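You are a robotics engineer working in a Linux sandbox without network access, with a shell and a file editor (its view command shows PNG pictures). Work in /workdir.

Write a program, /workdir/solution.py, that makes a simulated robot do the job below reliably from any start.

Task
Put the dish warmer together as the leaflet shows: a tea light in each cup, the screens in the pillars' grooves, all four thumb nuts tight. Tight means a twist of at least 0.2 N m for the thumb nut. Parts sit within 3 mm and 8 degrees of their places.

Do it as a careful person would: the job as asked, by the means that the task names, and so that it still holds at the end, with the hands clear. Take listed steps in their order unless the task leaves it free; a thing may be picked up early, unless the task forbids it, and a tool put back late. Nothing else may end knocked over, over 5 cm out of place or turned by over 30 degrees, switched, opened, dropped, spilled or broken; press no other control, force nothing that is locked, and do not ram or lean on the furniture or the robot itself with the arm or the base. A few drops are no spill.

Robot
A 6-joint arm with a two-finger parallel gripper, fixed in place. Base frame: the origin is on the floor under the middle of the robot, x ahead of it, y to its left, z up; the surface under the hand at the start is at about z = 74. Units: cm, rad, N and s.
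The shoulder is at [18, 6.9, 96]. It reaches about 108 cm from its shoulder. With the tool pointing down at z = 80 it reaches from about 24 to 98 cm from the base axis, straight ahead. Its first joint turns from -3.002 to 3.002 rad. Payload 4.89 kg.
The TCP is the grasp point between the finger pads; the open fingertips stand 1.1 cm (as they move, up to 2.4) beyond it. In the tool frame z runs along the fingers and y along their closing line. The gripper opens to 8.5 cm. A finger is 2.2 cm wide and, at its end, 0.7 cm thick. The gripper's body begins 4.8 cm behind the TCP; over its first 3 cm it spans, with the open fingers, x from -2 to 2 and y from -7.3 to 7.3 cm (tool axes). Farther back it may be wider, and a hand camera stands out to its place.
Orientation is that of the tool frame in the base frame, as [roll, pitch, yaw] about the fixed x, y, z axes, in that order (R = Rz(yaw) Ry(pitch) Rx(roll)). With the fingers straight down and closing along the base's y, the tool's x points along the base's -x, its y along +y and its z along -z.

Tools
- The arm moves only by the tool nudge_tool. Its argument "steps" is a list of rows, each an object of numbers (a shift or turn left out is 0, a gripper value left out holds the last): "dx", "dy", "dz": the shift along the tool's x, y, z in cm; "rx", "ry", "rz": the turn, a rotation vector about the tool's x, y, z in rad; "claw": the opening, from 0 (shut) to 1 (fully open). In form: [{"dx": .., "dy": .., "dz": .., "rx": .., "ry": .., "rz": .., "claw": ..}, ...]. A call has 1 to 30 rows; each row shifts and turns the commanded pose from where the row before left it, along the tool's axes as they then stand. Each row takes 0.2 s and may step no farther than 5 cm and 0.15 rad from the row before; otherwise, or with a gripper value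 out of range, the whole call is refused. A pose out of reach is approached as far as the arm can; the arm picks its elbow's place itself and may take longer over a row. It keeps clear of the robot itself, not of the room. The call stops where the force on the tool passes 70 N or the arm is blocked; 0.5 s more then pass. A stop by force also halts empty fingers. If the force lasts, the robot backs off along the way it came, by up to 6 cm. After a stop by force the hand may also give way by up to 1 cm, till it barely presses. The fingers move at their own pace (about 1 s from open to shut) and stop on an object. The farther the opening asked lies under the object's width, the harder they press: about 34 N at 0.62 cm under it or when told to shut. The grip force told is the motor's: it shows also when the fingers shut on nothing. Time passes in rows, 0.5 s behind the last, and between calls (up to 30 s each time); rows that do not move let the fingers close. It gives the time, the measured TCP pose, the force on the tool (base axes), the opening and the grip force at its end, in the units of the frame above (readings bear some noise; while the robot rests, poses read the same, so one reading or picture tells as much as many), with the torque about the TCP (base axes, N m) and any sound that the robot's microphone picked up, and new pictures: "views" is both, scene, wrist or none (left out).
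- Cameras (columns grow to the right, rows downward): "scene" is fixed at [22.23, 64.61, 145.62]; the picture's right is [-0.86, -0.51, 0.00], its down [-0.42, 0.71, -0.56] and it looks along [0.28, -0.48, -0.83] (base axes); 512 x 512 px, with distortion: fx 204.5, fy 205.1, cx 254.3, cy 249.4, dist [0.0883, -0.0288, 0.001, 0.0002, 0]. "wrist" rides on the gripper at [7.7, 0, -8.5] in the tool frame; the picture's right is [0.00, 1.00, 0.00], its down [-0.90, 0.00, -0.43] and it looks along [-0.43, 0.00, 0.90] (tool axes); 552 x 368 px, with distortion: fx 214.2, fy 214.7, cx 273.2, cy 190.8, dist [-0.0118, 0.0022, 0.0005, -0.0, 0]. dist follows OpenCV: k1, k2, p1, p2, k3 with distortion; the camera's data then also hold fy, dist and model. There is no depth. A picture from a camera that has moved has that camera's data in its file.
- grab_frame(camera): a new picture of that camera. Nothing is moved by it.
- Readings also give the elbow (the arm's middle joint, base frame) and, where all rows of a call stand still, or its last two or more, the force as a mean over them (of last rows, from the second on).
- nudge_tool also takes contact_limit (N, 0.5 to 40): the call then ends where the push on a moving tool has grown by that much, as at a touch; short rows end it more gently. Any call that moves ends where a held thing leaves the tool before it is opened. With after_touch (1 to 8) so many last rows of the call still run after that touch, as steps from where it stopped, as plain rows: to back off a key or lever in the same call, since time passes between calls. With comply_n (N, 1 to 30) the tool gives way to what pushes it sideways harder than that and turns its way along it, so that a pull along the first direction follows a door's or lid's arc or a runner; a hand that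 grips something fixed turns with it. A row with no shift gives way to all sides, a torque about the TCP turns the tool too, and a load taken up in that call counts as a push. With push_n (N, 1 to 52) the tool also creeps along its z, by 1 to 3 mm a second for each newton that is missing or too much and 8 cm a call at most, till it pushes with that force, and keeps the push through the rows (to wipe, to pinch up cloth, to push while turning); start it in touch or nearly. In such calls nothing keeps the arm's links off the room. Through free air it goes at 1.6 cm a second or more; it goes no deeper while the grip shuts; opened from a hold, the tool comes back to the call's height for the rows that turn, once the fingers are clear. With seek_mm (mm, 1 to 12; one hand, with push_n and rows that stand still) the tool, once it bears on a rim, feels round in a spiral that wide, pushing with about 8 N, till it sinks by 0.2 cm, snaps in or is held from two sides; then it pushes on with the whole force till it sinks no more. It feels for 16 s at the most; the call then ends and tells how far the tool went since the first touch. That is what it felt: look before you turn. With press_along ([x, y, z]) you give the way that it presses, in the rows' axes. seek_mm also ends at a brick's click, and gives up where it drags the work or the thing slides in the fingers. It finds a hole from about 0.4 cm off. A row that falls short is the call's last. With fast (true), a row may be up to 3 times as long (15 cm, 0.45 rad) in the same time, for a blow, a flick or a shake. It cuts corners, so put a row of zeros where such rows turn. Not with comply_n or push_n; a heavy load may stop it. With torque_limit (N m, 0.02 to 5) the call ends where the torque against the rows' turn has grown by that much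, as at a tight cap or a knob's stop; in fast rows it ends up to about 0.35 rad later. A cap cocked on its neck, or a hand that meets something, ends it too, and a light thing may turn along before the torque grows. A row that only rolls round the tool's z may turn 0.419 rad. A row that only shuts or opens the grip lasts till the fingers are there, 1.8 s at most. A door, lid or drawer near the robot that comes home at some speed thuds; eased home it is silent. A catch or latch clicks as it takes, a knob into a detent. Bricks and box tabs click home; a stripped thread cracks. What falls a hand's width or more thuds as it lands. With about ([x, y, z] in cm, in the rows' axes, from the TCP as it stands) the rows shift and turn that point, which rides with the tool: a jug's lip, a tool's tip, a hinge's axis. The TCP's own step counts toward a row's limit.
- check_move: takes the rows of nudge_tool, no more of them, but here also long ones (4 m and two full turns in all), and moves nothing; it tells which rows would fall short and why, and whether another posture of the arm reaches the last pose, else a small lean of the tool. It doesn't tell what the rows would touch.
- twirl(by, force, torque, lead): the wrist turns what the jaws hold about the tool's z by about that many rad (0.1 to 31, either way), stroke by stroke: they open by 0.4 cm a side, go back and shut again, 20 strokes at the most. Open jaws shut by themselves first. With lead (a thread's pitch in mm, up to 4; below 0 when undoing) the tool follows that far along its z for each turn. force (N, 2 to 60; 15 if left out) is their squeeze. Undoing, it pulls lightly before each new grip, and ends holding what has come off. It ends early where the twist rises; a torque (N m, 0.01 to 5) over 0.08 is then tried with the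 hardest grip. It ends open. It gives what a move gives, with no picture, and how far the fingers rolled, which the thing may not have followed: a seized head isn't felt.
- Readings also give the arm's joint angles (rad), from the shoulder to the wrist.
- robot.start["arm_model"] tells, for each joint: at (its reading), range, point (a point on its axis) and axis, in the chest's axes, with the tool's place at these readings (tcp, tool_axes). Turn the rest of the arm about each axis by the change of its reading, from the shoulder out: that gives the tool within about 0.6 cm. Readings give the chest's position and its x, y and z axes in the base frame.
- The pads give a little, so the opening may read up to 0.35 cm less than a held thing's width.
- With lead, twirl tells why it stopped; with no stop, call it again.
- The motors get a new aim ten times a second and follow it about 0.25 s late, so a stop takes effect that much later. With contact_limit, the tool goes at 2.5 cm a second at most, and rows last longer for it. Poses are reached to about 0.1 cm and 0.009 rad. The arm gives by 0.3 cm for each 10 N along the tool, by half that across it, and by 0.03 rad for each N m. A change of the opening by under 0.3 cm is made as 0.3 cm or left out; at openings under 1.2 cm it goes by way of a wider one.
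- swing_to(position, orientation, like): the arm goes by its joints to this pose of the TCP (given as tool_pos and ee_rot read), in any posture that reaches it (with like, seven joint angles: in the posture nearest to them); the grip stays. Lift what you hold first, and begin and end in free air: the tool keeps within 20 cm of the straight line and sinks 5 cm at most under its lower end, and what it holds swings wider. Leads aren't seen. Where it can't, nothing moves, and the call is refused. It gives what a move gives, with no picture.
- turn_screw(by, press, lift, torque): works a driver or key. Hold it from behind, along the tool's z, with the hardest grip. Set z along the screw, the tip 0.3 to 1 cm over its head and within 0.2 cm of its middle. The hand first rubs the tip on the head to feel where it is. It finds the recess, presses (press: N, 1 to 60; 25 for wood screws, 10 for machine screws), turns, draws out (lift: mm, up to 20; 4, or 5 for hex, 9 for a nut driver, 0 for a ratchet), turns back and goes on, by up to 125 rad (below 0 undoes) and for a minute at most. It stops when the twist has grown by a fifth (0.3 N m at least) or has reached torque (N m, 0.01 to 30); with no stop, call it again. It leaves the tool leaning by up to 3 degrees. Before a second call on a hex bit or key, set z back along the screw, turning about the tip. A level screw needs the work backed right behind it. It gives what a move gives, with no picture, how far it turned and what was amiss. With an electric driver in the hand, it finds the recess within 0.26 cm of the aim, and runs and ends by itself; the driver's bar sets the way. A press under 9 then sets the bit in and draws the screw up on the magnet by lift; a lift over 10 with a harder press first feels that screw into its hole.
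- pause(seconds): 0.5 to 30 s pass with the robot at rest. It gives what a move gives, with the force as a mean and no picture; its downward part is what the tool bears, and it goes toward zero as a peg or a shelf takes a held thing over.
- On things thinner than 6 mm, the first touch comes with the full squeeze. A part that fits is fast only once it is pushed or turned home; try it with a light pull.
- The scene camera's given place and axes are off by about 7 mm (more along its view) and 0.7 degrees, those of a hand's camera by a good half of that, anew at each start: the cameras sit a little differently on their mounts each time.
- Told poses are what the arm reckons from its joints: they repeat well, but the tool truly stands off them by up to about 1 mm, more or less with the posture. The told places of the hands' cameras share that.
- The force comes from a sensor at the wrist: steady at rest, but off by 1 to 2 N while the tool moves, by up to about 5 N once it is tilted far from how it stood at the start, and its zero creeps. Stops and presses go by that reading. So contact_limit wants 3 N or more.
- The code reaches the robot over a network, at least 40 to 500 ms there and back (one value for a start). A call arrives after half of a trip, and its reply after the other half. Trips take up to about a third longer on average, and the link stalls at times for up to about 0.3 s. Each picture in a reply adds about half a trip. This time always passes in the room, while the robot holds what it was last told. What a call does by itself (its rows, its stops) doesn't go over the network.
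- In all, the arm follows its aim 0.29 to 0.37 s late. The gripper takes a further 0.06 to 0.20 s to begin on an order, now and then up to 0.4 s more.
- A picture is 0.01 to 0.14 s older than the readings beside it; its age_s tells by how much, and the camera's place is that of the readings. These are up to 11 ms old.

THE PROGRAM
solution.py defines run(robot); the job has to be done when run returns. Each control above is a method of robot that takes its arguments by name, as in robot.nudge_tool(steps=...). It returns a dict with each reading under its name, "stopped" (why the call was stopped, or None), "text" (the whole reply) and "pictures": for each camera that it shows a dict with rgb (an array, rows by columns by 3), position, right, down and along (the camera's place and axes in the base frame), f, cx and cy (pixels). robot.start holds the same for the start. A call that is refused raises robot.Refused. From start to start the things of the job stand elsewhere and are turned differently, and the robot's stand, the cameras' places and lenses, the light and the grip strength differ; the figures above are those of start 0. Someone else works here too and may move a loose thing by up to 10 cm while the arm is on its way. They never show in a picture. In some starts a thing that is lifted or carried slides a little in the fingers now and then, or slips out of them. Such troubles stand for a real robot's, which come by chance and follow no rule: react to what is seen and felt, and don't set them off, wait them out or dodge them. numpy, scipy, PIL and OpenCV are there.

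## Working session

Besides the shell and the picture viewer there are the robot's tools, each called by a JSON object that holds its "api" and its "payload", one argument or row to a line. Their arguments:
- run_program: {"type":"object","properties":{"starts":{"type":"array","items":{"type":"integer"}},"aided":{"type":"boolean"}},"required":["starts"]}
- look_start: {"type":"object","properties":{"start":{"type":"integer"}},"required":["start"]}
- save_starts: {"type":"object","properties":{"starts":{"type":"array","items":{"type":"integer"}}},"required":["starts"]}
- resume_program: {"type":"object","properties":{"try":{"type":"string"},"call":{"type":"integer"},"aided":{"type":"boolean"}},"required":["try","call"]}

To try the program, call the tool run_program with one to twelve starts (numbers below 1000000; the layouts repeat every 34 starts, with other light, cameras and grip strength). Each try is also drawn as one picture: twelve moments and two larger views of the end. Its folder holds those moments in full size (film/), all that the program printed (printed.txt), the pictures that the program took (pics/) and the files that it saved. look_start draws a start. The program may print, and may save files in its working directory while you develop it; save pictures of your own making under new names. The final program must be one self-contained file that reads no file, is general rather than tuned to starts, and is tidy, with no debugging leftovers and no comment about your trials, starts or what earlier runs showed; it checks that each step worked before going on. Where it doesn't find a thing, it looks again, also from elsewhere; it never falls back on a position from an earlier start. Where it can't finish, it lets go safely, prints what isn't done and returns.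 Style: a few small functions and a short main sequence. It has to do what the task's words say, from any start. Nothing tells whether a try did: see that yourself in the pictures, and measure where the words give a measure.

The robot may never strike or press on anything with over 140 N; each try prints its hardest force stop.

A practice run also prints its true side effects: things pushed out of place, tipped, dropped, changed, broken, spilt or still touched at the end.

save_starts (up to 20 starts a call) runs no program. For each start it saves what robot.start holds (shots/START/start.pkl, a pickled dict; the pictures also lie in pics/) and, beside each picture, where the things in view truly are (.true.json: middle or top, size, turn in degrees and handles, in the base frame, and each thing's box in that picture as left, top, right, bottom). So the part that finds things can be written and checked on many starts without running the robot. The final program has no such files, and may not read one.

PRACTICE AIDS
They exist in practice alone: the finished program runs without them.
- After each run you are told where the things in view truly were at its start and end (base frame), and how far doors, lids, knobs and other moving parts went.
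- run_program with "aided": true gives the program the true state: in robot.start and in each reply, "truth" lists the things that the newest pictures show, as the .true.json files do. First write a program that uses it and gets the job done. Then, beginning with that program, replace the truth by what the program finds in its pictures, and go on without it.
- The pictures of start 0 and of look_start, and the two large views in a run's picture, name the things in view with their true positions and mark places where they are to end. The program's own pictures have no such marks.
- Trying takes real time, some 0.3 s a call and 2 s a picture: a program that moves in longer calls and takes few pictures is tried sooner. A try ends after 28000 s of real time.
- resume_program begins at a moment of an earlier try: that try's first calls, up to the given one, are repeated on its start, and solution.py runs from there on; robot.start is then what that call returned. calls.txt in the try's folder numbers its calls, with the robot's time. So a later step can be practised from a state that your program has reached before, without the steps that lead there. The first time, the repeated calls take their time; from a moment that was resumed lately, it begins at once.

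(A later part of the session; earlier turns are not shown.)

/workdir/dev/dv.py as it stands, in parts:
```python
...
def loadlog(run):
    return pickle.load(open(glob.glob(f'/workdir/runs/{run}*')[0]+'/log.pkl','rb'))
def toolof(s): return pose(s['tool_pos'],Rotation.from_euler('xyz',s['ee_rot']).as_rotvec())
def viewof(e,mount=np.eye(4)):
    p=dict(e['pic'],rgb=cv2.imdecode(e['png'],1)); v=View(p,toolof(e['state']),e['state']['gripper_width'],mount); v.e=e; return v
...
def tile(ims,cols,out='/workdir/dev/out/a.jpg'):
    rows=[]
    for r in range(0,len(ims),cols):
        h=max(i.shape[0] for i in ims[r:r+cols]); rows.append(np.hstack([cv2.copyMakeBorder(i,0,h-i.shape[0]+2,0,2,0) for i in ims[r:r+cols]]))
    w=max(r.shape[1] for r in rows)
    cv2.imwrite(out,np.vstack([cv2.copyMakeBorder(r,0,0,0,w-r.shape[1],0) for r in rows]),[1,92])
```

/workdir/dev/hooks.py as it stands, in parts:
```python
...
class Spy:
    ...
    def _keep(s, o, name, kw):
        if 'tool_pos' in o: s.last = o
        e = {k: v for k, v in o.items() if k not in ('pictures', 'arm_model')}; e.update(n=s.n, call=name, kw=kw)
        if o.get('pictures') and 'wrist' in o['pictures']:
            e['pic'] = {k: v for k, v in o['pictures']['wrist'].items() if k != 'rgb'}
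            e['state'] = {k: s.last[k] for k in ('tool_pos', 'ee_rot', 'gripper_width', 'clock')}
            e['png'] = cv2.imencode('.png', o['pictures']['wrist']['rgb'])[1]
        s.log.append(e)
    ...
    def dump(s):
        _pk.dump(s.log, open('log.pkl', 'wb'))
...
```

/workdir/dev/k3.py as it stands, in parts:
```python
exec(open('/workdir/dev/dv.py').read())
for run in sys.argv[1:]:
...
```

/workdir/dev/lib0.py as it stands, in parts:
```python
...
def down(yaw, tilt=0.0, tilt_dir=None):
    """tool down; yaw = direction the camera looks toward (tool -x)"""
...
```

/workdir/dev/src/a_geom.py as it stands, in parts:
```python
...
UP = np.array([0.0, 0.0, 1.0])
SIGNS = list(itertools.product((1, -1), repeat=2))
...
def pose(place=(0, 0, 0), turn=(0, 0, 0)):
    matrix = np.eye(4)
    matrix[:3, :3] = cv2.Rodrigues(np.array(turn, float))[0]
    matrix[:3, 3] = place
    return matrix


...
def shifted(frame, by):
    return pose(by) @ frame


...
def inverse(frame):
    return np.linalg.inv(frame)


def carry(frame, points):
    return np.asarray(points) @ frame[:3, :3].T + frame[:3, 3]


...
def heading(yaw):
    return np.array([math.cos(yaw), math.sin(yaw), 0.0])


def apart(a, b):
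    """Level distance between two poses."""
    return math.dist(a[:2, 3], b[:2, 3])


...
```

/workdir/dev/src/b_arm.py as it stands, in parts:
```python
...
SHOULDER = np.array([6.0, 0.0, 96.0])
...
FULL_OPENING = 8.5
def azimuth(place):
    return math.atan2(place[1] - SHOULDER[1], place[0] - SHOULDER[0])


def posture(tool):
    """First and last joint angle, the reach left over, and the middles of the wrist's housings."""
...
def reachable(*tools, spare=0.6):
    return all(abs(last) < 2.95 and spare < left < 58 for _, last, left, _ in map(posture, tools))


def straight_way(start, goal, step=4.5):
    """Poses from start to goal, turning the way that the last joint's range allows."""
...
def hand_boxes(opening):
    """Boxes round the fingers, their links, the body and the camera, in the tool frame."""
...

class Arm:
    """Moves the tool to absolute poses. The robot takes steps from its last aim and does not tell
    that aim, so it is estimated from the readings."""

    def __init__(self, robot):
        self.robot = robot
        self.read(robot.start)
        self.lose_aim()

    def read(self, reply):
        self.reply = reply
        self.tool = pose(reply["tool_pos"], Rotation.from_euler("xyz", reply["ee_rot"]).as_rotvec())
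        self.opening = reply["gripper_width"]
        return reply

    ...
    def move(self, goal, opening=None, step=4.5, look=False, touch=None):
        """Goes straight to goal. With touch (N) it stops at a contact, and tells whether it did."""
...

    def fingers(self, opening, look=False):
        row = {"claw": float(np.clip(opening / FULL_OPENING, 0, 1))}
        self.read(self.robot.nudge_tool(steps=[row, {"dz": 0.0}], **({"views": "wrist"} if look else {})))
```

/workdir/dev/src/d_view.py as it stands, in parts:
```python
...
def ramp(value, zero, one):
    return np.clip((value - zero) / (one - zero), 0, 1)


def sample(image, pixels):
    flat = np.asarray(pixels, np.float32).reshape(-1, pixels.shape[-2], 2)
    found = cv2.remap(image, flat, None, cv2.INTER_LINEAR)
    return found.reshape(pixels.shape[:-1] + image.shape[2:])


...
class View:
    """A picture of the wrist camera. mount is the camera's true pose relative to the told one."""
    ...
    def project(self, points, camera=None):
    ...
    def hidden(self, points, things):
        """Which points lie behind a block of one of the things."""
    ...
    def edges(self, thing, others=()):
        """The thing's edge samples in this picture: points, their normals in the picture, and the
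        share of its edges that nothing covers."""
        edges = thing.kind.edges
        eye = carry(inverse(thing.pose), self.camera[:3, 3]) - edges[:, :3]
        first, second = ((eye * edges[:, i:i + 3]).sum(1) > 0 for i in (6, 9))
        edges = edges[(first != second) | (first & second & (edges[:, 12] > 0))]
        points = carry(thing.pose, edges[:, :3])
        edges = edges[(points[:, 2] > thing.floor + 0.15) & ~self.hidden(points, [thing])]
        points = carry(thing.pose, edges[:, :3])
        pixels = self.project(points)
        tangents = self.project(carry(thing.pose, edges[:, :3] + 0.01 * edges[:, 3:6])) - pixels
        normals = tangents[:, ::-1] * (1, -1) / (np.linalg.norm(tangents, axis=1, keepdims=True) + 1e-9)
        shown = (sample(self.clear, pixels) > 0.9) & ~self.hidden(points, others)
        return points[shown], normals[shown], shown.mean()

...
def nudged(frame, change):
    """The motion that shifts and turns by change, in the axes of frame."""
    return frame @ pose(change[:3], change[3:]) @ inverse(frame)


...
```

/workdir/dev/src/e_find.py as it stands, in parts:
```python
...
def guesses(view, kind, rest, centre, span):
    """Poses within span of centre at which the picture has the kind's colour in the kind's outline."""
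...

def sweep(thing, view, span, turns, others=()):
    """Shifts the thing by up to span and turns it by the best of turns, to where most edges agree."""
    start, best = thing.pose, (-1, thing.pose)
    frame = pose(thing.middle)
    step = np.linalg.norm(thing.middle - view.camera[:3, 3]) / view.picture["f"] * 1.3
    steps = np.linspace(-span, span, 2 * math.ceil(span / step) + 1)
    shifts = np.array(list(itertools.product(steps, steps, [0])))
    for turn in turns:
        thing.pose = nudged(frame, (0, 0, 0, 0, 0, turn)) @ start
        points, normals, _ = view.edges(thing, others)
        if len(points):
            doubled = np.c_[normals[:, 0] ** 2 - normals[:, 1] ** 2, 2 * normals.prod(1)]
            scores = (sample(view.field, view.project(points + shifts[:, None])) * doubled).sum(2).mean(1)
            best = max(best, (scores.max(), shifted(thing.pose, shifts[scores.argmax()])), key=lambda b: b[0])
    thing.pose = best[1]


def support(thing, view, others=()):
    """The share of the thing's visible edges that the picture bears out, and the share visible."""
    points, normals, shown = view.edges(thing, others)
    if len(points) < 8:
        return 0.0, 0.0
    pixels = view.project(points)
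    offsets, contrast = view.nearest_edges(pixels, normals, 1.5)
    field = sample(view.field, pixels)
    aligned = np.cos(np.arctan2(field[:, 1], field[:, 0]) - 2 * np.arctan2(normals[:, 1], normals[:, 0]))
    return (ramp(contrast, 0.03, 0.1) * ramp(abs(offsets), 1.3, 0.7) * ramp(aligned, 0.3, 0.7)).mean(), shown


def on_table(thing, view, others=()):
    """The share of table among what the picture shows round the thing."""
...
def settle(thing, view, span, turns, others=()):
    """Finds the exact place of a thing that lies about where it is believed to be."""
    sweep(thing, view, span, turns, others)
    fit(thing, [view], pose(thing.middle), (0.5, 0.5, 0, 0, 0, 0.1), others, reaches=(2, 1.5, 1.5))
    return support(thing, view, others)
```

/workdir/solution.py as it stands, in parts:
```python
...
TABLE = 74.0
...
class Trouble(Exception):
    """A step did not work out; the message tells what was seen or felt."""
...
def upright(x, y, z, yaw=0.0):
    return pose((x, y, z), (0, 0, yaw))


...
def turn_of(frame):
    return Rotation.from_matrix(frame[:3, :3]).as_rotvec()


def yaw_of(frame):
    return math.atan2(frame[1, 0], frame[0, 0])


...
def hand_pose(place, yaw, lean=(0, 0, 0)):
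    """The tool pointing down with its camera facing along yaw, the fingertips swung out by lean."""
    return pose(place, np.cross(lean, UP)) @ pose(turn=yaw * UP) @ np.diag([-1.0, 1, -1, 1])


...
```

```bash
cd /workdir; cat > dev/src/c_parts.py <<'E'
# ---------------------------------------------------------------- the parts

PLATE_TOP, RING_HEIGHT, ROD_TOP, CUP_FLOOR, PILLAR_HEIGHT, RAIL = 1.2, 0.5, 9.1, 0.5, 6.2, 0.5
RINGS = (-6.8, 0.0, 6.8)
RODS = [(11.5 * sx, 5.5 * sy) for sx, sy in SIGNS]
BARS = (-6.8, -2.27, 2.27, 6.8)
ALL_ROUND = np.arange(24) * math.pi / 12


def circle(radius, x=0.0, y=0.0):
    angles = np.linspace(0, 2 * math.pi, int(12 + 10 * radius), endpoint=False)
    return (x, y) + radius / math.cos(angles[1] / 2) * np.c_[np.cos(angles), np.sin(angles)]


def oblong(half_x, half_y, x=0.0, y=0.0):
    return (x, y) + np.array([(-1, -1), (1, -1), (1, 1), (-1, 1)]) * (half_x, half_y)


def spread(start, end, count):
    return np.linspace(start, end, 2 * max(1, round(count)) + 1)[1::2]


def prism(outline, low, high, spacing=0.4, posts=3, creases=True):
    """Samples of a prism's edges, posts of them on each upright one. A row holds the point, the
    tangent, the normals of the two faces, and whether the edge shows when both faces do."""
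    ends = np.roll(outline, -1, axis=0)
    ways = np.array([heading(math.atan2(y, x)) for x, y in ends - outline])
    outs, rows = np.cross(ways, UP), []
    for start, end, way, out, before in zip(outline, ends, ways, outs, np.roll(outs, 1, axis=0)):
        for point in spread(start, end, max(math.dist(start, end) / spacing, 3 * (len(outline) == 4))):
            rows += [[*point, high, *way, *UP, *out, creases], [*point, low, *way, *-UP, *out, creases]]
        rows += [[*start, z, *UP, *before, *out, creases and before @ out < 0.5] for z in spread(low, high, posts)]
    return np.array(rows, float)


def rim(outline, z, facing=1):
    """Samples of a hole's edge in a face that looks up (1) or down (-1)."""
    rows = prism(outline, z, z)
    rows = rows[rows[:, 8] == facing]
    rows[:, 9:12] = rows[:, 6:9]
    return rows


def plate_edges():
    """The plate's bevelled top edge, trusted only from well inside, where it hides its own shadow."""
    rows = prism(oblong(13.5, 7.5), 0, PLATE_TOP - 0.13, creases=False)
    rows[:, 11] = 0.24
    return rows[rows[:, 8] == 1]


def block(outline, low, high):
    return [(*outline.min(0), low), (*outline.max(0), high)]


def round_blocks(radius, high):
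    return [block(oblong(radius * math.cos(a), radius * math.sin(a)), 0, high) for a in (0.4, 0.8, 1.2)]


class Kind:
    """One sort of part.

    edges and blocks are its shape, and period is the turn about z that leaves it the same. It is
    taken as found where the share sure of its edges shows. A pinch is (x, y, the hand's yaw, width),
    with the fingertips tips above its underside.
    """

    def __init__(self, name, edges, blocks, count=0, colour=None, period=0.0, sure=0.6, pinches=(), tips=0.0):
        self.name, self.count, self.colour, self.period, self.sure = name, count, colour, period, sure
        self.edges, self.blocks, self.pinches, self.tips = np.vstack(edges), np.array(blocks, float), pinches, tips
        self.points = np.unique(np.vstack([self.edges[:, :3], *self.blocks]), axis=0)
        self.middle = (self.points.min(0) + self.points.max(0)) / 2
        self.size = np.ptp(self.points, axis=0)
        self.large = self.size.max() > 10


def disc(name, radius, holes, **more):
    return Kind(name, [prism(circle(radius), 0, 1.5), *holes], round_blocks(radius, 1.5),
                pinches=[(0, 0, yaw, 2 * radius) for yaw in ALL_ROUND], **more)


PILLAR_OUTLINE = np.array([(-1, -1), (1.7, -1), (1.7, -0.23), (1, -0.23), (1, 0.23), (1.7, 0.23), (1.7, 1), (-1, 1)])
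GRATE_PRISMS = ([(oblong(13.5, 1.4, y=y), 0, RAIL) for y in (-5.5, 5.5)]
                + [(oblong(0.44, 6.5, x=x), RAIL, 2.3) for x in BARS])
LEAFLET_PRISMS = [(oblong(14 - z / 2.4, 21.5, x=14 + z / 2.4), z, z + 1.5) for z in np.arange(0, 26, 1.5)]

BASE = Kind("base", [plate_edges()] + [prism(circle(0.35, *rod), PLATE_TOP, ROD_TOP, 1, 10, False) for rod in RODS],
            [block(oblong(13.3, 7.3), 0, 1.0)], 1, "dark", math.pi, 0.48,
            [(*rod, yaw, 0.7) for rod in RODS for yaw in ALL_ROUND[::2]], 5.5)
CUP = disc("cup", 2.36, [rim(circle(2.0), 1.5)], count=3, colour="teal", sure=0.6, tips=0.7)
TEA = disc("tea light", 1.9, [], count=3, colour="pale", sure=0.8, tips=0.55)
NUT = disc("thumb nut", 1.32, [rim(circle(0.42), 1.5), rim(circle(0.42), 0, -1)],
           count=4, colour="brass", sure=0.75, tips=0.4)
PILLAR = Kind("pillar", [prism(PILLAR_OUTLINE, 0, PILLAR_HEIGHT, 0.3, 4),
                         rim(circle(0.44), PILLAR_HEIGHT), rim(circle(0.44), 0, -1)],
              [block(oblong(1, 1), 0, PILLAR_HEIGHT)]
              + [block(oblong(0.35, 0.385, 1.35, y), 0, PILLAR_HEIGHT) for y in (-0.615, 0.615)],
              4, "pale", 2 * math.pi, 0.65,
              [(0, 0, 0, 2.0), (0, 0, math.pi, 2.0), (0.35, 0, math.pi / 2, 2.7), (0.35, 0, -math.pi / 2, 2.7)], 3.3)
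SCREEN = Kind("screen", [prism(oblong(10.4, 0.15), 0, 4.6, 0.5, 14, False)], [block(oblong(10.4, 0.15), 0, 4.6)],
              2, "copper", math.pi, 0.75, [(-1.2, 0, 0, 0.3), (1.2, 0, math.pi, 0.3)], 3.2)
GRATE = Kind("grate", [prism(*part, 0.6, 1, False) for part in GRATE_PRISMS] + [rim(circle(0.47, *rod), RAIL) for rod in RODS],
             [block(*part) for part in GRATE_PRISMS], 1, "red", math.pi, 0.6,
             [(0, 0, side * math.pi / 2, 5.5) for side in (1, -1)], 1.0)
RACK = Kind("rack", [prism(oblong(6, 3.8), 0, 2.4)], [block(oblong(6, 3.8), 0, 0.6)])
LEAFLET = Kind("leaflet", [prism(*part, 1.5, 1) for part in LEAFLET_PRISMS], [block(*part) for part in LEAFLET_PRISMS[2::4]])
KINDS = (BASE, GRATE, SCREEN, CUP, NUT, TEA, PILLAR)


class Rest:
    """One way in which a part can lie on the table: its pose there, the heights at which it shows
    its colour, the turns at which to look for it, and the finer turns to try round each of those."""

    def __init__(self, kind, turn=(0, 0, 0), levels=(1.0,), lift=0.0):
        points = carry(pose(turn=turn), kind.points)
        self.pose = pose((lift - points[:, 2].min()) * UP, turn)
        self.levels = lift + np.ptp(points[:, 2]) * np.array(levels)
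        period = kind.period if abs(self.pose[2, 2]) > 0.5 else 2 * math.pi
        self.yaws, self.turns = [0.0], np.arange(0, period + 0.01, 0.2)
        if np.ptp(points[:, :2], axis=0).max() > 5.5:
            self.yaws = np.arange(0, math.pi, 0.08)
            self.turns = (np.arange(0, period, math.pi)[:, None] + np.linspace(-0.09, 0.09, 7)).ravel()


STANDING = {BASE: Rest(BASE, levels=(0.1,)), CUP: Rest(CUP, levels=(0.7,)), TEA: Rest(TEA), PILLAR: Rest(PILLAR),
            SCREEN: Rest(SCREEN, levels=(0.3, 0.6, 0.9), lift=0.6), GRATE: Rest(GRATE, levels=(0.3,)), NUT: Rest(NUT)}


class Thing:
    """One part and where it is believed to be. seat is its place on the base, once it sits there."""

    def __init__(self, kind, at):
        self.kind, self.pose, self.seat, self.held = kind, at, None, False

    @property
    def middle(self):
        return carry(self.pose, self.kind.middle)

    @property
    def points(self):
        return carry(self.pose, self.kind.points)

    @property
    def floor(self):
        return self.points[:, 2].min()

    def gap(self, points):
        """How far the points lie outside the thing's bounds, seen from above."""
        level = np.array(points, float)
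        level[..., 2] = self.middle[2]
        outside = abs(carry(inverse(self.pose), level) - self.kind.middle) - self.kind.size / 2
        return np.linalg.norm(np.maximum(outside, 0), axis=-1)


E
python - <<'E'
p='/workdir/dev/src/d_view.py'; s=open(p).read()
s=s.replace("edges[(points[:, 2] > thing.floor + 0.15) & ~self.hidden(points, [thing])]","edges[(thing.held | (points[:, 2] > thing.floor + 0.15)) & ~self.hidden(points, [thing])]")
s=s.replace('''share of its edges that nothing covers."""''','''share of its edges that nothing covers. Edges at its foot are lost in the shadow there."""''')
open(p,'w').write(s)
p='/workdir/dev/src/e_find.py'; s=open(p).read()
a=s.index('def sweep'); b=s.index('def support')
s=s[:a]+'''def level_shifts(thing, view, span):
    """A grid of shifts up to span, about a pixel apart."""
    step = np.linalg.norm(thing.middle - view.camera[:3, 3]) / view.picture["f"] * 1.3
    steps = np.linspace(-span, span, 2 * math.ceil(span / step) + 1)
    return np.array(list(itertools.product(steps, steps, [0])))


def sweep(thing, view, shifts, turns=(0,), others=()):
    """Moves the thing by the one of shifts and the one of turns at which most edges agree."""
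    start, frame, best = thing.pose, pose(thing.middle), (-1, thing.pose)
    for turn in turns:
        thing.pose = nudged(frame, (0, 0, 0, 0, 0, turn)) @ start
        points, normals, _ = view.edges(thing, others)
        if len(points):
            doubled = np.c_[normals[:, 0] ** 2 - normals[:, 1] ** 2, 2 * normals.prod(1)]
            scores = (sample(view.field, view.project(points + shifts[:, None])) * doubled).sum(2).mean(1)
            best = max(best, (scores.max(), shifted(thing.pose, shifts[scores.argmax()])), key=lambda b: b[0])
    thing.pose = best[1]


'''+s[b:]
s=s.replace("sweep(thing, view, span, turns, others)\n    fit","sweep(thing, view, level_shifts(thing, view, span), turns, others)\n    fit")
open(p,'w').write(s)
E
python dev/k2.py 007_start{0,1,8,2,5,13,14,24} | grep -v missed
```

```text
s/view 2.7189812594897127
base True 47 sup [0.4  0.7  0.82 0.86 0.91] tab [0.84 0.94 0.99 1.   1.  ] err [0.12 0.2 ] [0.004 0.007]
base False 117 sup [0.11 0.19 0.29 0.42 0.56] tab [0.02 0.62 0.78 0.83 0.97] onTable sup [0.46 0.47 0.47 0.48 0.56]
grate True 8 sup [0.35 0.56 0.78 0.81 0.85] tab [0.94 0.94 0.97 0.99 1.  ] err [0.19 0.54] [0.005 0.007]
grate False 37 sup [0.16 0.22 0.38 0.52 0.59] tab [0.5  0.66 0.83 0.93 0.98] onTable sup [0.52 0.52 0.54 0.56 0.59]
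screen True 47 sup [0.56 0.73 0.91 0.97 0.99] tab [0.13 0.25 0.43 0.98 0.99] err [0.17 0.46] [0.008 0.021]
screen False 61 sup [0.11 0.29 0.46 0.66 0.72] tab [0.16 0.36 0.64 0.93 0.97] onTable sup [0.66 0.7  0.7  0.71 0.72]
cup True 80 sup [0.45 0.69 0.85 0.95 0.99] tab [0.79 0.92 0.98 0.99 0.99] err [0.13 0.57] [0. 0.]
cup False 2 sup [0.7  0.73 0.83 0.94 0.96] tab [0.94 0.94 0.95 0.97 0.97] onTable sup [0.7  0.96]
thumb nut True 78 sup [0.81 0.88 0.96 0.99 1.  ] tab [0.7  0.93 0.99 0.99 0.99] err [0.17 0.51] [0. 0.]
thumb nut False 282 sup [0.03 0.18 0.3  0.93 1.  ] tab [0.   0.   0.35 0.97 0.99] onTable sup [0.98 0.98 0.99 1.   1.  ]
tea light True 88 sup [0.81 0.9  0.96 1.   1.  ] tab [0.76 0.93 0.99 0.99 0.99] err [0.31 0.57] [0. 0.]
tea light False 187 sup [0.02 0.19 0.31 0.49 0.71] tab [0.   0.36 0.87 0.99 0.99] onTable sup [0.61 0.62 0.62 0.68 0.71]
pillar True 104 sup [0.62 0.73 0.81 0.89 0.96] tab [0.9  0.96 0.98 0.99 0.99] err [0.12 0.56] [0.009 0.022]
pillar False 333 sup [0.04 0.15 0.23 0.33 0.57] tab [0.   0.39 0.86 0.99 0.99] onTable sup [0.45 0.47 0.47 0.51 0.57]
```

```bash
cd /workdir; python - <<'E'
p='/workdir/dev/src/c_parts.py'; s=open(p).read()
s=s.replace('"dark", math.pi, 0.48','"dark", math.pi, 0.62').replace('"red", math.pi, 0.6,','"red", math.pi, 0.68,').replace("sure=0.6, tips=0.7","sure=0.6, tips=0.65").replace("sure=0.8, tips=0.55","sure=0.8, tips=0.6")
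open(p,'w').write(s)
p='/workdir/dev/src/e_find.py'; s=open(p).read()
s=s.replace("(0.5, 0.5, 0, 0, 0, 0.1), others","(0.5, 0.5, 0, 0, 0, 0.1 * (len(turns) > 1)), others")
open(p,'w').write(s)
p='/workdir/dev/src/b_arm.py'; s=open(p).read()
s=s.replace('''class Arm:''','''def lowest(tool, boxes):
    """The height of the lowest corner of boxes in the tool frame."""
    return tool[2, 3] + (boxes * tool[2, :3]).min(1).sum(1).min()


def clearance(tool, boxes, cloud):
    """How far the hand's boxes and the wrist stay from a cloud of points; below 0 out of reach."""
    if not reachable(tool):
        return -1.0
    local = carry(inverse(tool), cloud)
    local = local[(abs(local) < abs(boxes).max((0, 1)) + 3).all(1), None]
    outside = np.maximum(np.maximum(boxes[:, 0] - local, local - boxes[:, 1]), 0)
    wrist = np.linalg.norm(cloud[cloud[:, 2] > TABLE + 3, None] - posture(tool)[3], axis=2)
    return min(np.linalg.norm(outside, axis=2).min(initial=3), wrist.min(initial=10) - 7)


class Arm:''')
s=s.replace('''    def fingers(self''','''    def dial(self, goal, tolerance):
        """Goes to goal until its turn is met; the arm ignores small turns, so it swings away first."""
        for _ in range(8):
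            self.move(goal)
            if np.linalg.norm(turn_of(self.tool @ inverse(goal)) * (0.5, 0.5, 1)) < tolerance:
                return
            self.move(goal @ pose(turn=(0, 0, 0.04)))
        self.move(goal)

    def fingers(self''')
open(p,'w').write(s)
E
cat > dev/src/f_bench.py <<'E'
# ---------------------------------------------------------------- the table and what is on it

GROUND = np.dstack([*np.meshgrid(np.arange(150.0), np.arange(-125.0, 125)), np.full((250, 150), TABLE)])
CARRY_HEIGHT = 11.0


def at_ground(chart, points):
    return sample(chart.astype(np.float32), np.atleast_2d(points)[:, :2] - GROUND[0, 0, :2])


def slant(view, points):
    ray = points - view.camera[:3, 3]
    return np.linalg.norm(ray[..., :2], axis=-1) / -ray[..., 2]


class Bench:
    """The arm, the things that it has seen, and charts of where it has seen bare table and paper."""

    def __init__(self, robot):
        self.robot, self.arm, self.mount = robot, Arm(robot), np.eye(4)
        self.things, self.held, self.grip = [], None, None
        self.looks, self.seen, self.bare, self.white = np.zeros((4, *GROUND.shape[:2]), np.float32)

    def of(self, kind):
        return [thing for thing in self.things if thing.kind is kind]

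    @property
    def base(self):
        return self.of(BASE)[0]

    def others(self, *left_out):
        return [thing for thing in self.things if thing not in left_out]

    def cloud(self, *left_out):
        points = [thing.points for thing in self.others(self.held, *left_out)]
        return np.vstack(points + [np.zeros((1, 3))])

    def boxes(self, opening):
        """The boxes of the hand and of what it holds."""
        if not self.held:
            return hand_boxes(opening)
        load = carry(self.grip, self.held.kind.points)
        return np.vstack([hand_boxes(opening), [(load.min(0), load.max(0))]])

    def table(self):
        """For each cell, how far it lies inside the part of the table that has been seen."""
        cells = np.argwhere(cv2.erode(np.uint8(self.bare > 0.7), np.ones((5, 5))))[:, ::-1]
        hull = cv2.convexHull(np.int32([*cells, SHOULDER[:2] - GROUND[0, 0, :2]]))
        return cv2.distanceTransform(cv2.fillConvexPoly(np.zeros(self.bare.shape, np.uint8), hull, 1), cv2.DIST_L2, 5)

    def view(self):
        pictures = self.arm.reply.get("pictures") or self.robot.grab_frame(camera="wrist")["pictures"]
        if self.held:
            self.held.pose = self.arm.tool @ self.grip
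        return View(pictures["wrist"], self.arm.tool, self.arm.opening, self.mount)

    def routes(self, goal, boxes):
        """Ways to goal, the plainest first: straight, or up, across and down."""
        def aloft(tool, height, radius):
            inward = max(0, math.dist(tool[:2, 3], SHOULDER[:2]) - radius) * heading(azimuth(tool[:3, 3]))
            return shifted(tool, max(0, TABLE + height - lowest(tool, boxes)) * UP - inward)
        if apart(self.arm.aim, goal) < 10:
            yield [goal]
        for height, radius in itertools.product((CARRY_HEIGHT, 16, 22, 29), (120, 86, 80, 68)):
            first, last = (aloft(tool, height, radius) for tool in (self.arm.aim, goal))
            yield [first, last, goal]
            way = straight_way(first, last)
            middle = way[len(way) // 2]
            middle[:2, 3] = (SHOULDER + 50 * heading(azimuth(middle[:3, 3])))[:2]
            yield [first, middle, last, goal]

    def travel(self, goal, opening=None):
        """Takes the hand to goal by a clear way, and returns the picture from there."""
        now, then = self.boxes(self.arm.opening), self.boxes(opening or self.arm.opening)
        cloud = self.cloud()
        wanted = 0.8 * min(2, clearance(self.arm.aim, now, cloud), clearance(goal, then, cloud))
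        for route in self.routes(goal, np.vstack([now, then])):
            legs = [straight_way(a, b, 2)[1:] for a, b in zip([self.arm.aim] + route, route)]
            if all(clearance(tool, now if leg is legs[0] else then, cloud) >= max(wanted, 0)
                   for leg in legs for tool in leg):
                for i, tool in enumerate(route):
                    if tool is goal or not np.allclose(tool, self.arm.aim, atol=0.05) and not np.allclose(tool, goal):
                        self.arm.move(tool, opening if i or tool is goal else None, look=tool is goal)
                return self.view()
        raise Trouble("there is no clear way for the hand")


def chart(bench, view):
    pixels, steep = view.project(GROUND), slant(view, GROUND)
    shown = sample(view.clear, pixels) * (steep < 1.5)
    bench.seen += shown
    bench.bare += shown * sample(view.masks["table"], pixels)
    bench.white += shown * sample(view.masks["pale"], pixels)
    bench.looks += sample(cv2.erode(view.clear, np.ones((25, 25))), pixels) * ramp(steep, 1.2, 0.8)


def follow(bench, view):
    """Corrects the places of the loose parts that the picture shows well, and forgets those that are gone."""
    for thing in bench.others(bench.held):
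        others = bench.others(thing)
        if thing.seat is None and thing.kind in KINDS[1:] and slant(view, thing.middle) < 1.0:
            if view.edges(thing, others)[2] > 0.7:
                turns = (0, -0.04, 0.04) if thing.kind.period or abs(thing.pose[2, 2]) < 0.5 else (0,)
                if settle(thing, view, 1.0, turns, others)[0] < thing.kind.sure - 0.25:
                    bench.things.remove(thing)


def discover(bench, view, kind, rest, span):
    """Adds the parts of this kind that the picture shows where nothing was known to be."""
    for guess in guesses(view, kind, rest, view.tool[:3, 3], span):
        thing = Thing(kind, guess)
        if slant(view, thing.middle) > 1.2 or any(o.gap(thing.middle) < 0.8 for o in bench.things if o.kind in KINDS):
            continue
        score, shown = settle(thing, view, 1.5 if kind.large else 1.0, rest.turns, bench.things)
        if score > kind.sure and shown > 0.6 and on_table(thing, view, bench.things) > (0.1 if kind is SCREEN else 0.5):
            bench.things.append(thing)


def notice(bench, view):
    follow(bench, view)
    for kind in KINDS:
        missing = len(bench.of(kind)) < kind.count
        if missing or not kind.large:
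            discover(bench, view, kind, STANDING[kind], 40 if missing else 10)


def best_viewpoint(bench, view, wanted):
    """The pose high over the table from which most of the wanted cells show, and their sum."""
    inside, cells, wanted = bench.table(), GROUND[::3, ::3], wanted[::3, ::3]
    clear, camera = cv2.erode(view.clear, np.ones((25, 25))), inverse(view.tool) @ view.camera
    options = []
    for radius, angle, lean in itertools.product((38, 50, 62, 74, 84), np.arange(-1.6, 1.7, 0.16), (-0.25, 0, 0.25)):
        tool = hand_pose((SHOULDER + radius * heading(angle)) * (1, 1, 0) + 104 * UP, angle, lean * heading(angle))
        if at_ground(inside, tool[:3, 3])[0] > 13 and reachable(tool):
            ray = cells - (tool @ camera)[:3, 3]
            steep = np.linalg.norm(ray[..., :2], axis=2) / -ray[..., 2]
            gain = (sample(clear, view.project(cells, tool @ camera)) * ramp(steep, 1.2, 0.8) * wanted).sum()
            options.append((gain / (1 + apart(tool, view.tool) / 150), tool))
    if not options:
        raise Trouble("the camera shows no table")
    return max(options, key=lambda option: option[0])


def survey(bench, enough, tries=25):
    """Looks over the table from above, round the known parts first, until enough() and all near them is seen."""
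    view = bench.view()
    for _ in range(tries):
        chart(bench, view)
        notice(bench, view)
        gaps = [thing.gap(GROUND) for thing in bench.things if thing.kind in KINDS]
        near = np.exp(-(np.min(gaps, axis=0) / 25) ** 2) + 0.03 if gaps else 1
        wanted = near * 0.15 ** bench.looks * ((bench.table() > 0) | (bench.seen < 0.5))
        gain, tool = best_viewpoint(bench, view, wanted * (np.linalg.norm(GROUND - SHOULDER, axis=2) < 120))
        if enough() and gain < 12:
            return
        view = bench.travel(tool, None if bench.held else FULL_OPENING)


def find_leaflet(bench):
    """Finds the leaflet's stand by its lower margin, which has table before it and at both ends."""
    paper = (bench.white - bench.bare) / np.maximum(bench.seen, 1)
    offsets = np.dstack([*np.meshgrid(*[np.arange(-28.0, 29)] * 2), np.zeros((57, 57))])
    options = []
    for yaw in azimuth(bench.base.middle) + np.arange(-1.3, 1.3, 0.03):
        x, y = offsets @ heading(yaw), abs(offsets @ heading(yaw + math.pi / 2))
        margin, front, ends = (part / part.sum() for part in (
            (abs(x - 2) < 2) & (y < 21), (abs(x + 2) < 2) & (y < 21), (abs(x - 1.5) < 1.5) & (abs(y - 24) < 3)))
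        score = cv2.filter2D(paper, -1, margin - front - 0.5 * ends) * (bench.base.gap(GROUND) < 30)
        options.append((score.max(), upright(*GROUND.reshape(-1, 3)[score.argmax()], yaw)))
    score, place = max(options, key=lambda option: option[0])
    if score > 1:
        bench.things.append(Thing(LEAFLET, place))


def over_base(bench, yaw, height, lean=0.0, aside=0.0):
    """A pose from which the camera faces the middle of the base, drawn in as far as the reach asks."""
    place = bench.base.pose[:3, 3] + height * UP + (3 - 22 * lean) * heading(yaw) + aside * heading(yaw + math.pi / 2)
    tools = [hand_pose(place - back * heading(azimuth(place)), yaw, lean * heading(yaw)) for back in range(0, 16, 3)]
    boxes, cloud = bench.boxes(bench.arm.opening), bench.cloud()
    return next((tool for tool in tools if clearance(tool, boxes, cloud) > 2), None)


def calibrate(bench):
    """Finds how the camera truly sits on the hand, from views of the base from all sides."""
    base, ahead = bench.base, azimuth(bench.base.middle)
    spots = [over_base(bench, ahead + turn, *rest) for turn, *rest in (
        (0, 29), (0, 22, 0, 9), (0, 22, 0, -9), (-1.3, 18), (-2.6, 22), (-2.6, 14), (0, 16, 0.3), (0, 14), (1.3, 18), (2.6, 22))]
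    views = [bench.travel(tool, FULL_OPENING) for tool in spots if tool is not None]
    others = bench.others(base)
    for reaches in ((10, 8, 6, 4, 3), (3, 2, 1.5, 1.5)):
        fit(base, views, base.pose, (1, 1, 0, 0, 0, 0.05), others, (0.5, 0.5, 0.5, 0.01, 0.01, 0.01), reaches)
    if len(views) < 5 or np.mean([support(base, view, others)[0] for view in views]) < 0.55:
        raise Trouble("the views of the base do not agree")
    bench.mount = inverse(views[0].told) @ views[0].camera
    for view in views[:3]:
        follow(bench, view)


def get_bearings(bench):
    survey(bench, lambda: all(len(bench.of(kind)) >= kind.count for kind in KINDS))
    if not bench.of(BASE):
        raise Trouble("the base was not found")
    find_leaflet(bench)
    calibrate(bench)
    if len(bench.of(SCREEN)) > 1:
        one, other = bench.of(SCREEN)[:2]
        bench.things.append(Thing(RACK, upright(*(one.middle + other.middle)[:2] / 2, TABLE, yaw_of(one.pose))))


E
cat > dev/exp6.py <<'E'
def run(robot):
    bench = Bench(robot)
    try:
        get_bearings(bench)
    finally:
        print('calls', robot.n, 'clock', bench.arm.reply['clock'], {k.name[:3]: len(bench.of(k)) for k in KINDS}, 'mount', bench.mount[:3, 3].round(2), (turn_of(bench.mount) * 1000).round(1))
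        _pk.dump(dict(things=[(t.kind.name, t.pose) for t in bench.things], mount=bench.mount, seen=bench.seen, bare=bench.bare, white=bench.white, looks=bench.looks), open('state.pkl', 'wb'))
E
cat dev/src/*.py dev/exp6.py dev/hooks.py > solution.py; python -c "import solution"
```

```text
(no output)
```

{"api": "run_program", "payload": {
  "starts": [0,2,5],
  "aided": true
}}

```text
start 0: the program ran to its end; ended at 73 s after 20 calls; force stops 0; side effects: none; picture: runs/014_start0/film.png
truly, at the start (base frame, cm): warmer base middle [62.7, 16.0, 78.5], turned -92.0 degrees; candle cup middle [65.0, -24.1, 74.7], turned 19.0 degrees; tea light middle [42.8, 9.6, 74.9], turned -47.0 degrees; candle cup middle [37.7, -1.5, 74.7], turned -35.0 degrees; tea light middle [72.9, -7.0, 74.9], turned 76.0 degrees; candle cup middle [63.1, -8.7, 74.7], turned -75.0 degrees; tea light middle [74.7, 14.2, 74.9], turned -11.0 degrees; grooved pillar middle [75.4, 27.7, 77.1], turned -52.0 degrees; grooved pillar middle [44.2, -11.9, 77.1], turned -35.0 degrees; grooved pillar middle [46.8, -20.2, 77.1], turned -70.0 degrees; grooved pillar middle [54.1, -7.9, 77.1], turned 73.0 degrees; wind screen middle [64.0, 44.0, 76.9], turned 0.0 degrees; wind screen middle [64.0, 39.0, 76.9], turned 0.0 degrees; top grate middle [49.9, 60.4, 75.1], turned 9.0 degrees; thumb nut middle [48.8, 16.8, 74.7], turned 85.0 degrees; thumb nut middle [75.8, 3.6, 74.7], turned 165.0 degrees
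truly, at the end (base frame, cm): warmer base middle [62.7, 16.0, 78.5], turned -92.0 degrees; candle cup middle [65.0, -24.1, 74.7], turned 19.0 degrees; tea light middle [42.8, 9.6, 74.9], turned -47.0 degrees; candle cup middle [37.7, -1.5, 74.7], turned -35.0 degrees; tea light middle [72.9, -7.0, 74.9], turned 76.0 degrees; candle cup middle [63.1, -8.7, 74.7], turned -75.0 degrees; tea light middle [74.7, 14.2, 74.9], turned -11.0 degrees; grooved pillar middle [75.4, 27.7, 77.1], turned -52.0 degrees; grooved pillar middle [44.2, -11.9, 77.1], turned -35.0 degrees; grooved pillar middle [46.8, -20.2, 77.1], turned -70.0 degrees; grooved pillar middle [54.1, -7.9, 77.1], turned 73.0 degrees; wind screen middle [64.0, 44.0, 76.9], turned 0.0 degrees; wind screen middle [64.0, 39.0, 76.9], turned 0.0 degrees; top grate middle [49.9, 60.4, 75.1], turned 9.0 degrees; thumb nut middle [48.8, 16.8, 74.7], turned 85.0 degrees; thumb nut middle [61.7, -17.6, 74.7], turned -141.0 degrees
calls 20 clock 73.1 {'bas': 1, 'gra': 1, 'scr': 2, 'cup': 3, 'thu': 4, 'tea': 3, 'pil': 4} mount [ 0.25  0.57 -0.32] [ 6.8 -2.8  2.3]
cpu 11.4

start 2: the program ran to its end; ended at 79 s after 20 calls; force stops 0; side effects: none; picture: runs/014_start2/film.png
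truly, at the start (base frame, cm): warmer base middle [75.7, -26.2, 78.5], turned -135.0 degrees; candle cup middle [77.1, -5.6, 74.7], turned -156.0 degrees; tea light middle [73.1, -73.6, 74.9], turned -158.0 degrees; candle cup middle [40.3, -31.7, 74.7], turned -130.0 degrees; tea light middle [74.0, -44.3, 74.9], turned 95.0 degrees; candle cup middle [69.7, -59.2, 74.7], turned -116.0 degrees; tea light middle [55.1, -34.4, 74.9], turned 23.0 degrees; grooved pillar middle [49.0, -62.8, 77.1], turned -22.0 degrees; grooved pillar middle [62.9, -45.5, 77.1], turned -25.0 degrees; grooved pillar middle [34.9, -38.3, 77.1], turned -36.0 degrees; grooved pillar middle [62.2, -57.9, 77.1], turned -48.0 degrees; wind screen middle [94.0, -10.6, 76.9], turned -45.0 degrees; wind screen middle [90.5, -14.1, 76.9], turned -45.0 degrees; top grate middle [105.5, 2.5, 75.1], turned 153.0 degrees; thumb nut middle [56.8, -52.7, 74.7], turned -34.0 degrees; thumb nut middle [47.1, -50.5, 74.7], turned 18.0 degrees
truly, at the end (base frame, cm): warmer base middle [75.7, -26.2, 78.5], turned -135.0 degrees; candle cup middle [77.1, -5.6, 74.7], turned -156.0 degrees; candle cup middle [40.3, -31.7, 74.7], turned -130.0 degrees; tea light middle [74.0, -44.3, 74.9], turned 95.0 degrees; candle cup middle [69.7, -59.2, 74.7], turned -116.0 degrees; tea light middle [55.1, -34.4, 74.9], turned 23.0 degrees; grooved pillar middle [49.0, -62.8, 77.1], turned -22.0 degrees; grooved pillar middle [62.9, -45.5, 77.1], turned -25.0 degrees; grooved pillar middle [34.9, -38.3, 77.1], turned -36.0 degrees; grooved pillar middle [62.2, -57.9, 77.1], turned -48.0 degrees; wind screen middle [94.0, -10.6, 76.9], turned -45.0 degrees; wind screen middle [90.5, -14.1, 76.9], turned -45.0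 degrees; top grate middle [105.5, 2.5, 75.1], turned 153.0 degrees; thumb nut middle [56.8, -52.7, 74.7], turned -34.0 degrees; thumb nut middle [47.1, -50.5, 74.7], turned 18.0 degrees; thumb nut middle [51.5, -40.0, 74.7], turned -149.0 degrees
calls 20 clock 78.8 {'bas': 1, 'gra': 1, 'scr': 2, 'cup': 3, 'thu': 4, 'tea': 3, 'pil': 4} mount [ 0.05 -0.26 -0.41] [ 1.9 -2.9 -9.1]
cpu 10.9

start 5: the program ran to its end; ended at 146 s after 32 calls; force stops 0; side effects: none; picture: runs/014_start5/film.png
truly, at the start (base frame, cm): warmer base middle [69.7, -38.4, 78.5], turned -138.0 degrees; candle cup middle [39.1, -45.8, 74.7], turned -16.0 degrees; tea light middle [51.3, -31.2, 74.9], turned 116.0 degrees; candle cup middle [39.1, -57.7, 74.7], turned 10.0 degrees; tea light middle [58.4, -66.1, 74.9], turned 22.0 degrees; candle cup middle [53.4, -78.5, 74.7], turned -31.0 degrees; tea light middle [36.8, -72.6, 74.9], turned -172.0 degrees; grooved pillar middle [47.0, -50.6, 77.1], turned -85.0 degrees; grooved pillar middle [65.6, -64.2, 77.1], turned 103.0 degrees; grooved pillar middle [82.0, -48.8, 77.1], turned 47.0 degrees; grooved pillar middle [32.4, -48.9, 77.1], turned -141.0 degrees; wind screen middle [87.0, -24.7, 76.9], turned -45.0 degrees; wind screen middle [83.4, -28.3, 76.9], turned -45.0 degrees; top grate middle [102.8, -12.1, 75.1], turned 61.0 degrees; thumb nut middle [44.6, -71.6, 74.7], turned 167.0 degrees; thumb nut middle [62.5, -57.2, 74.7], turned 111.0 degrees
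truly, at the end (base frame, cm): warmer base middle [69.7, -38.4, 78.5], turned -138.0 degrees; candle cup middle [39.1, -45.8, 74.7], turned -16.0 degrees; tea light middle [51.3, -31.2, 74.9], turned 116.0 degrees; candle cup middle [39.1, -57.7, 74.7], turned 10.0 degrees; tea light middle [58.4, -66.1, 74.9], turned 22.0 degrees; candle cup middle [53.4, -78.5, 74.7], turned -31.0 degrees; tea light middle [36.8, -72.6, 74.9], turned -172.0 degrees; grooved pillar middle [47.0, -50.6, 77.1], turned -85.0 degrees; grooved pillar middle [65.6, -64.2, 77.1], turned 103.0 degrees; grooved pillar middle [82.0, -48.8, 77.1], turned 47.0 degrees; grooved pillar middle [32.4, -48.9, 77.1], turned -141.0 degrees; wind screen middle [87.0, -24.7, 76.9], turned -45.0 degrees; wind screen middle [83.4, -28.3, 76.9], turned -45.0 degrees; top grate middle [102.8, -12.1, 75.1], turned 61.0 degrees; thumb nut middle [44.6, -71.6, 74.7], turned 167.0 degrees; thumb nut middle [62.5, -57.2, 74.7], turned 111.0 degrees
calls 32 clock 146.2 {'bas': 1, 'gra': 1, 'scr': 2, 'cup': 3, 'thu': 4, 'tea': 3, 'pil': 4} mount [-0.45 -0.29 -0.96] [5.8 4.4 3.4]
cpu 48.5
```

```bash
cd /workdir; cat > dev/st.py <<'E'
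exec(open('/workdir/dev/dv.py').read())
KN={k.name:k for k in (*KINDS,RACK,LEAFLET)}
ims=[];ims2=[]
for d in sorted(glob.glob(f'/workdir/runs/{sys.argv[1]}*')):
    S=pickle.load(open(d+'/state.pkl','rb')); T=[Thing(KN[n],p) for n,p in S['things']]
    n=np.maximum(S['seen'],1); im=np.dstack([S['bare']/n,np.minimum(S['looks'],3)/6,S['white']/n]); im=cv2.resize((im*255).astype(np.uint8),None,fx=3,fy=3,interpolation=0)
    for t in T:
        P=t.points; P=P[P[:,2]<P[:,2].min()+.1]
        for p in P: cv2.circle(im,(int((p[0]+.5)*3),int((p[1]+125.5)*3)),0,(255,255,255),-1)
    L=[e for e in pickle.load(open(d+'/log.pkl','rb')) if 'png' in e]
    for e in L: p=e['state']['tool_pos']; cv2.circle(im,(int(p[0]*3),int((p[1]+125)*3)),3,(0,255,255),1)
    cv2.putText(im,d[-7:],(5,20),0,.6,(255,255,255)); ims.append(im)
    lf=[t for t in T if t.kind is LEAFLET]
    if lf:
        V=[viewof(e,S['mount']) for e in L[:30]]; P=lf[0].points; v=max(V,key=lambda v:sample(v.clear,v.project(P[P[:,2]<90])).sum()); i2=v.picture['rgb'][:,:,::-1].copy()
        loc=LEAFLET.points; P=P[(abs(loc[:,0]-loc[:,2]/1.2)<.3)|(abs(abs(loc[:,1])-21.5)<.1)&(loc[:,2]<.1)]
        for p in v.project(P): cv2.circle(i2,tuple(np.clip(p,-99,999).astype(int).tolist()),1,(0,255,0),-1)
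        ims2.append(i2)
tile(ims,4); tile(ims2,3,'/workdir/dev/out/b.jpg')
E
python dev/st.py 014
```

```text
(no output)
```

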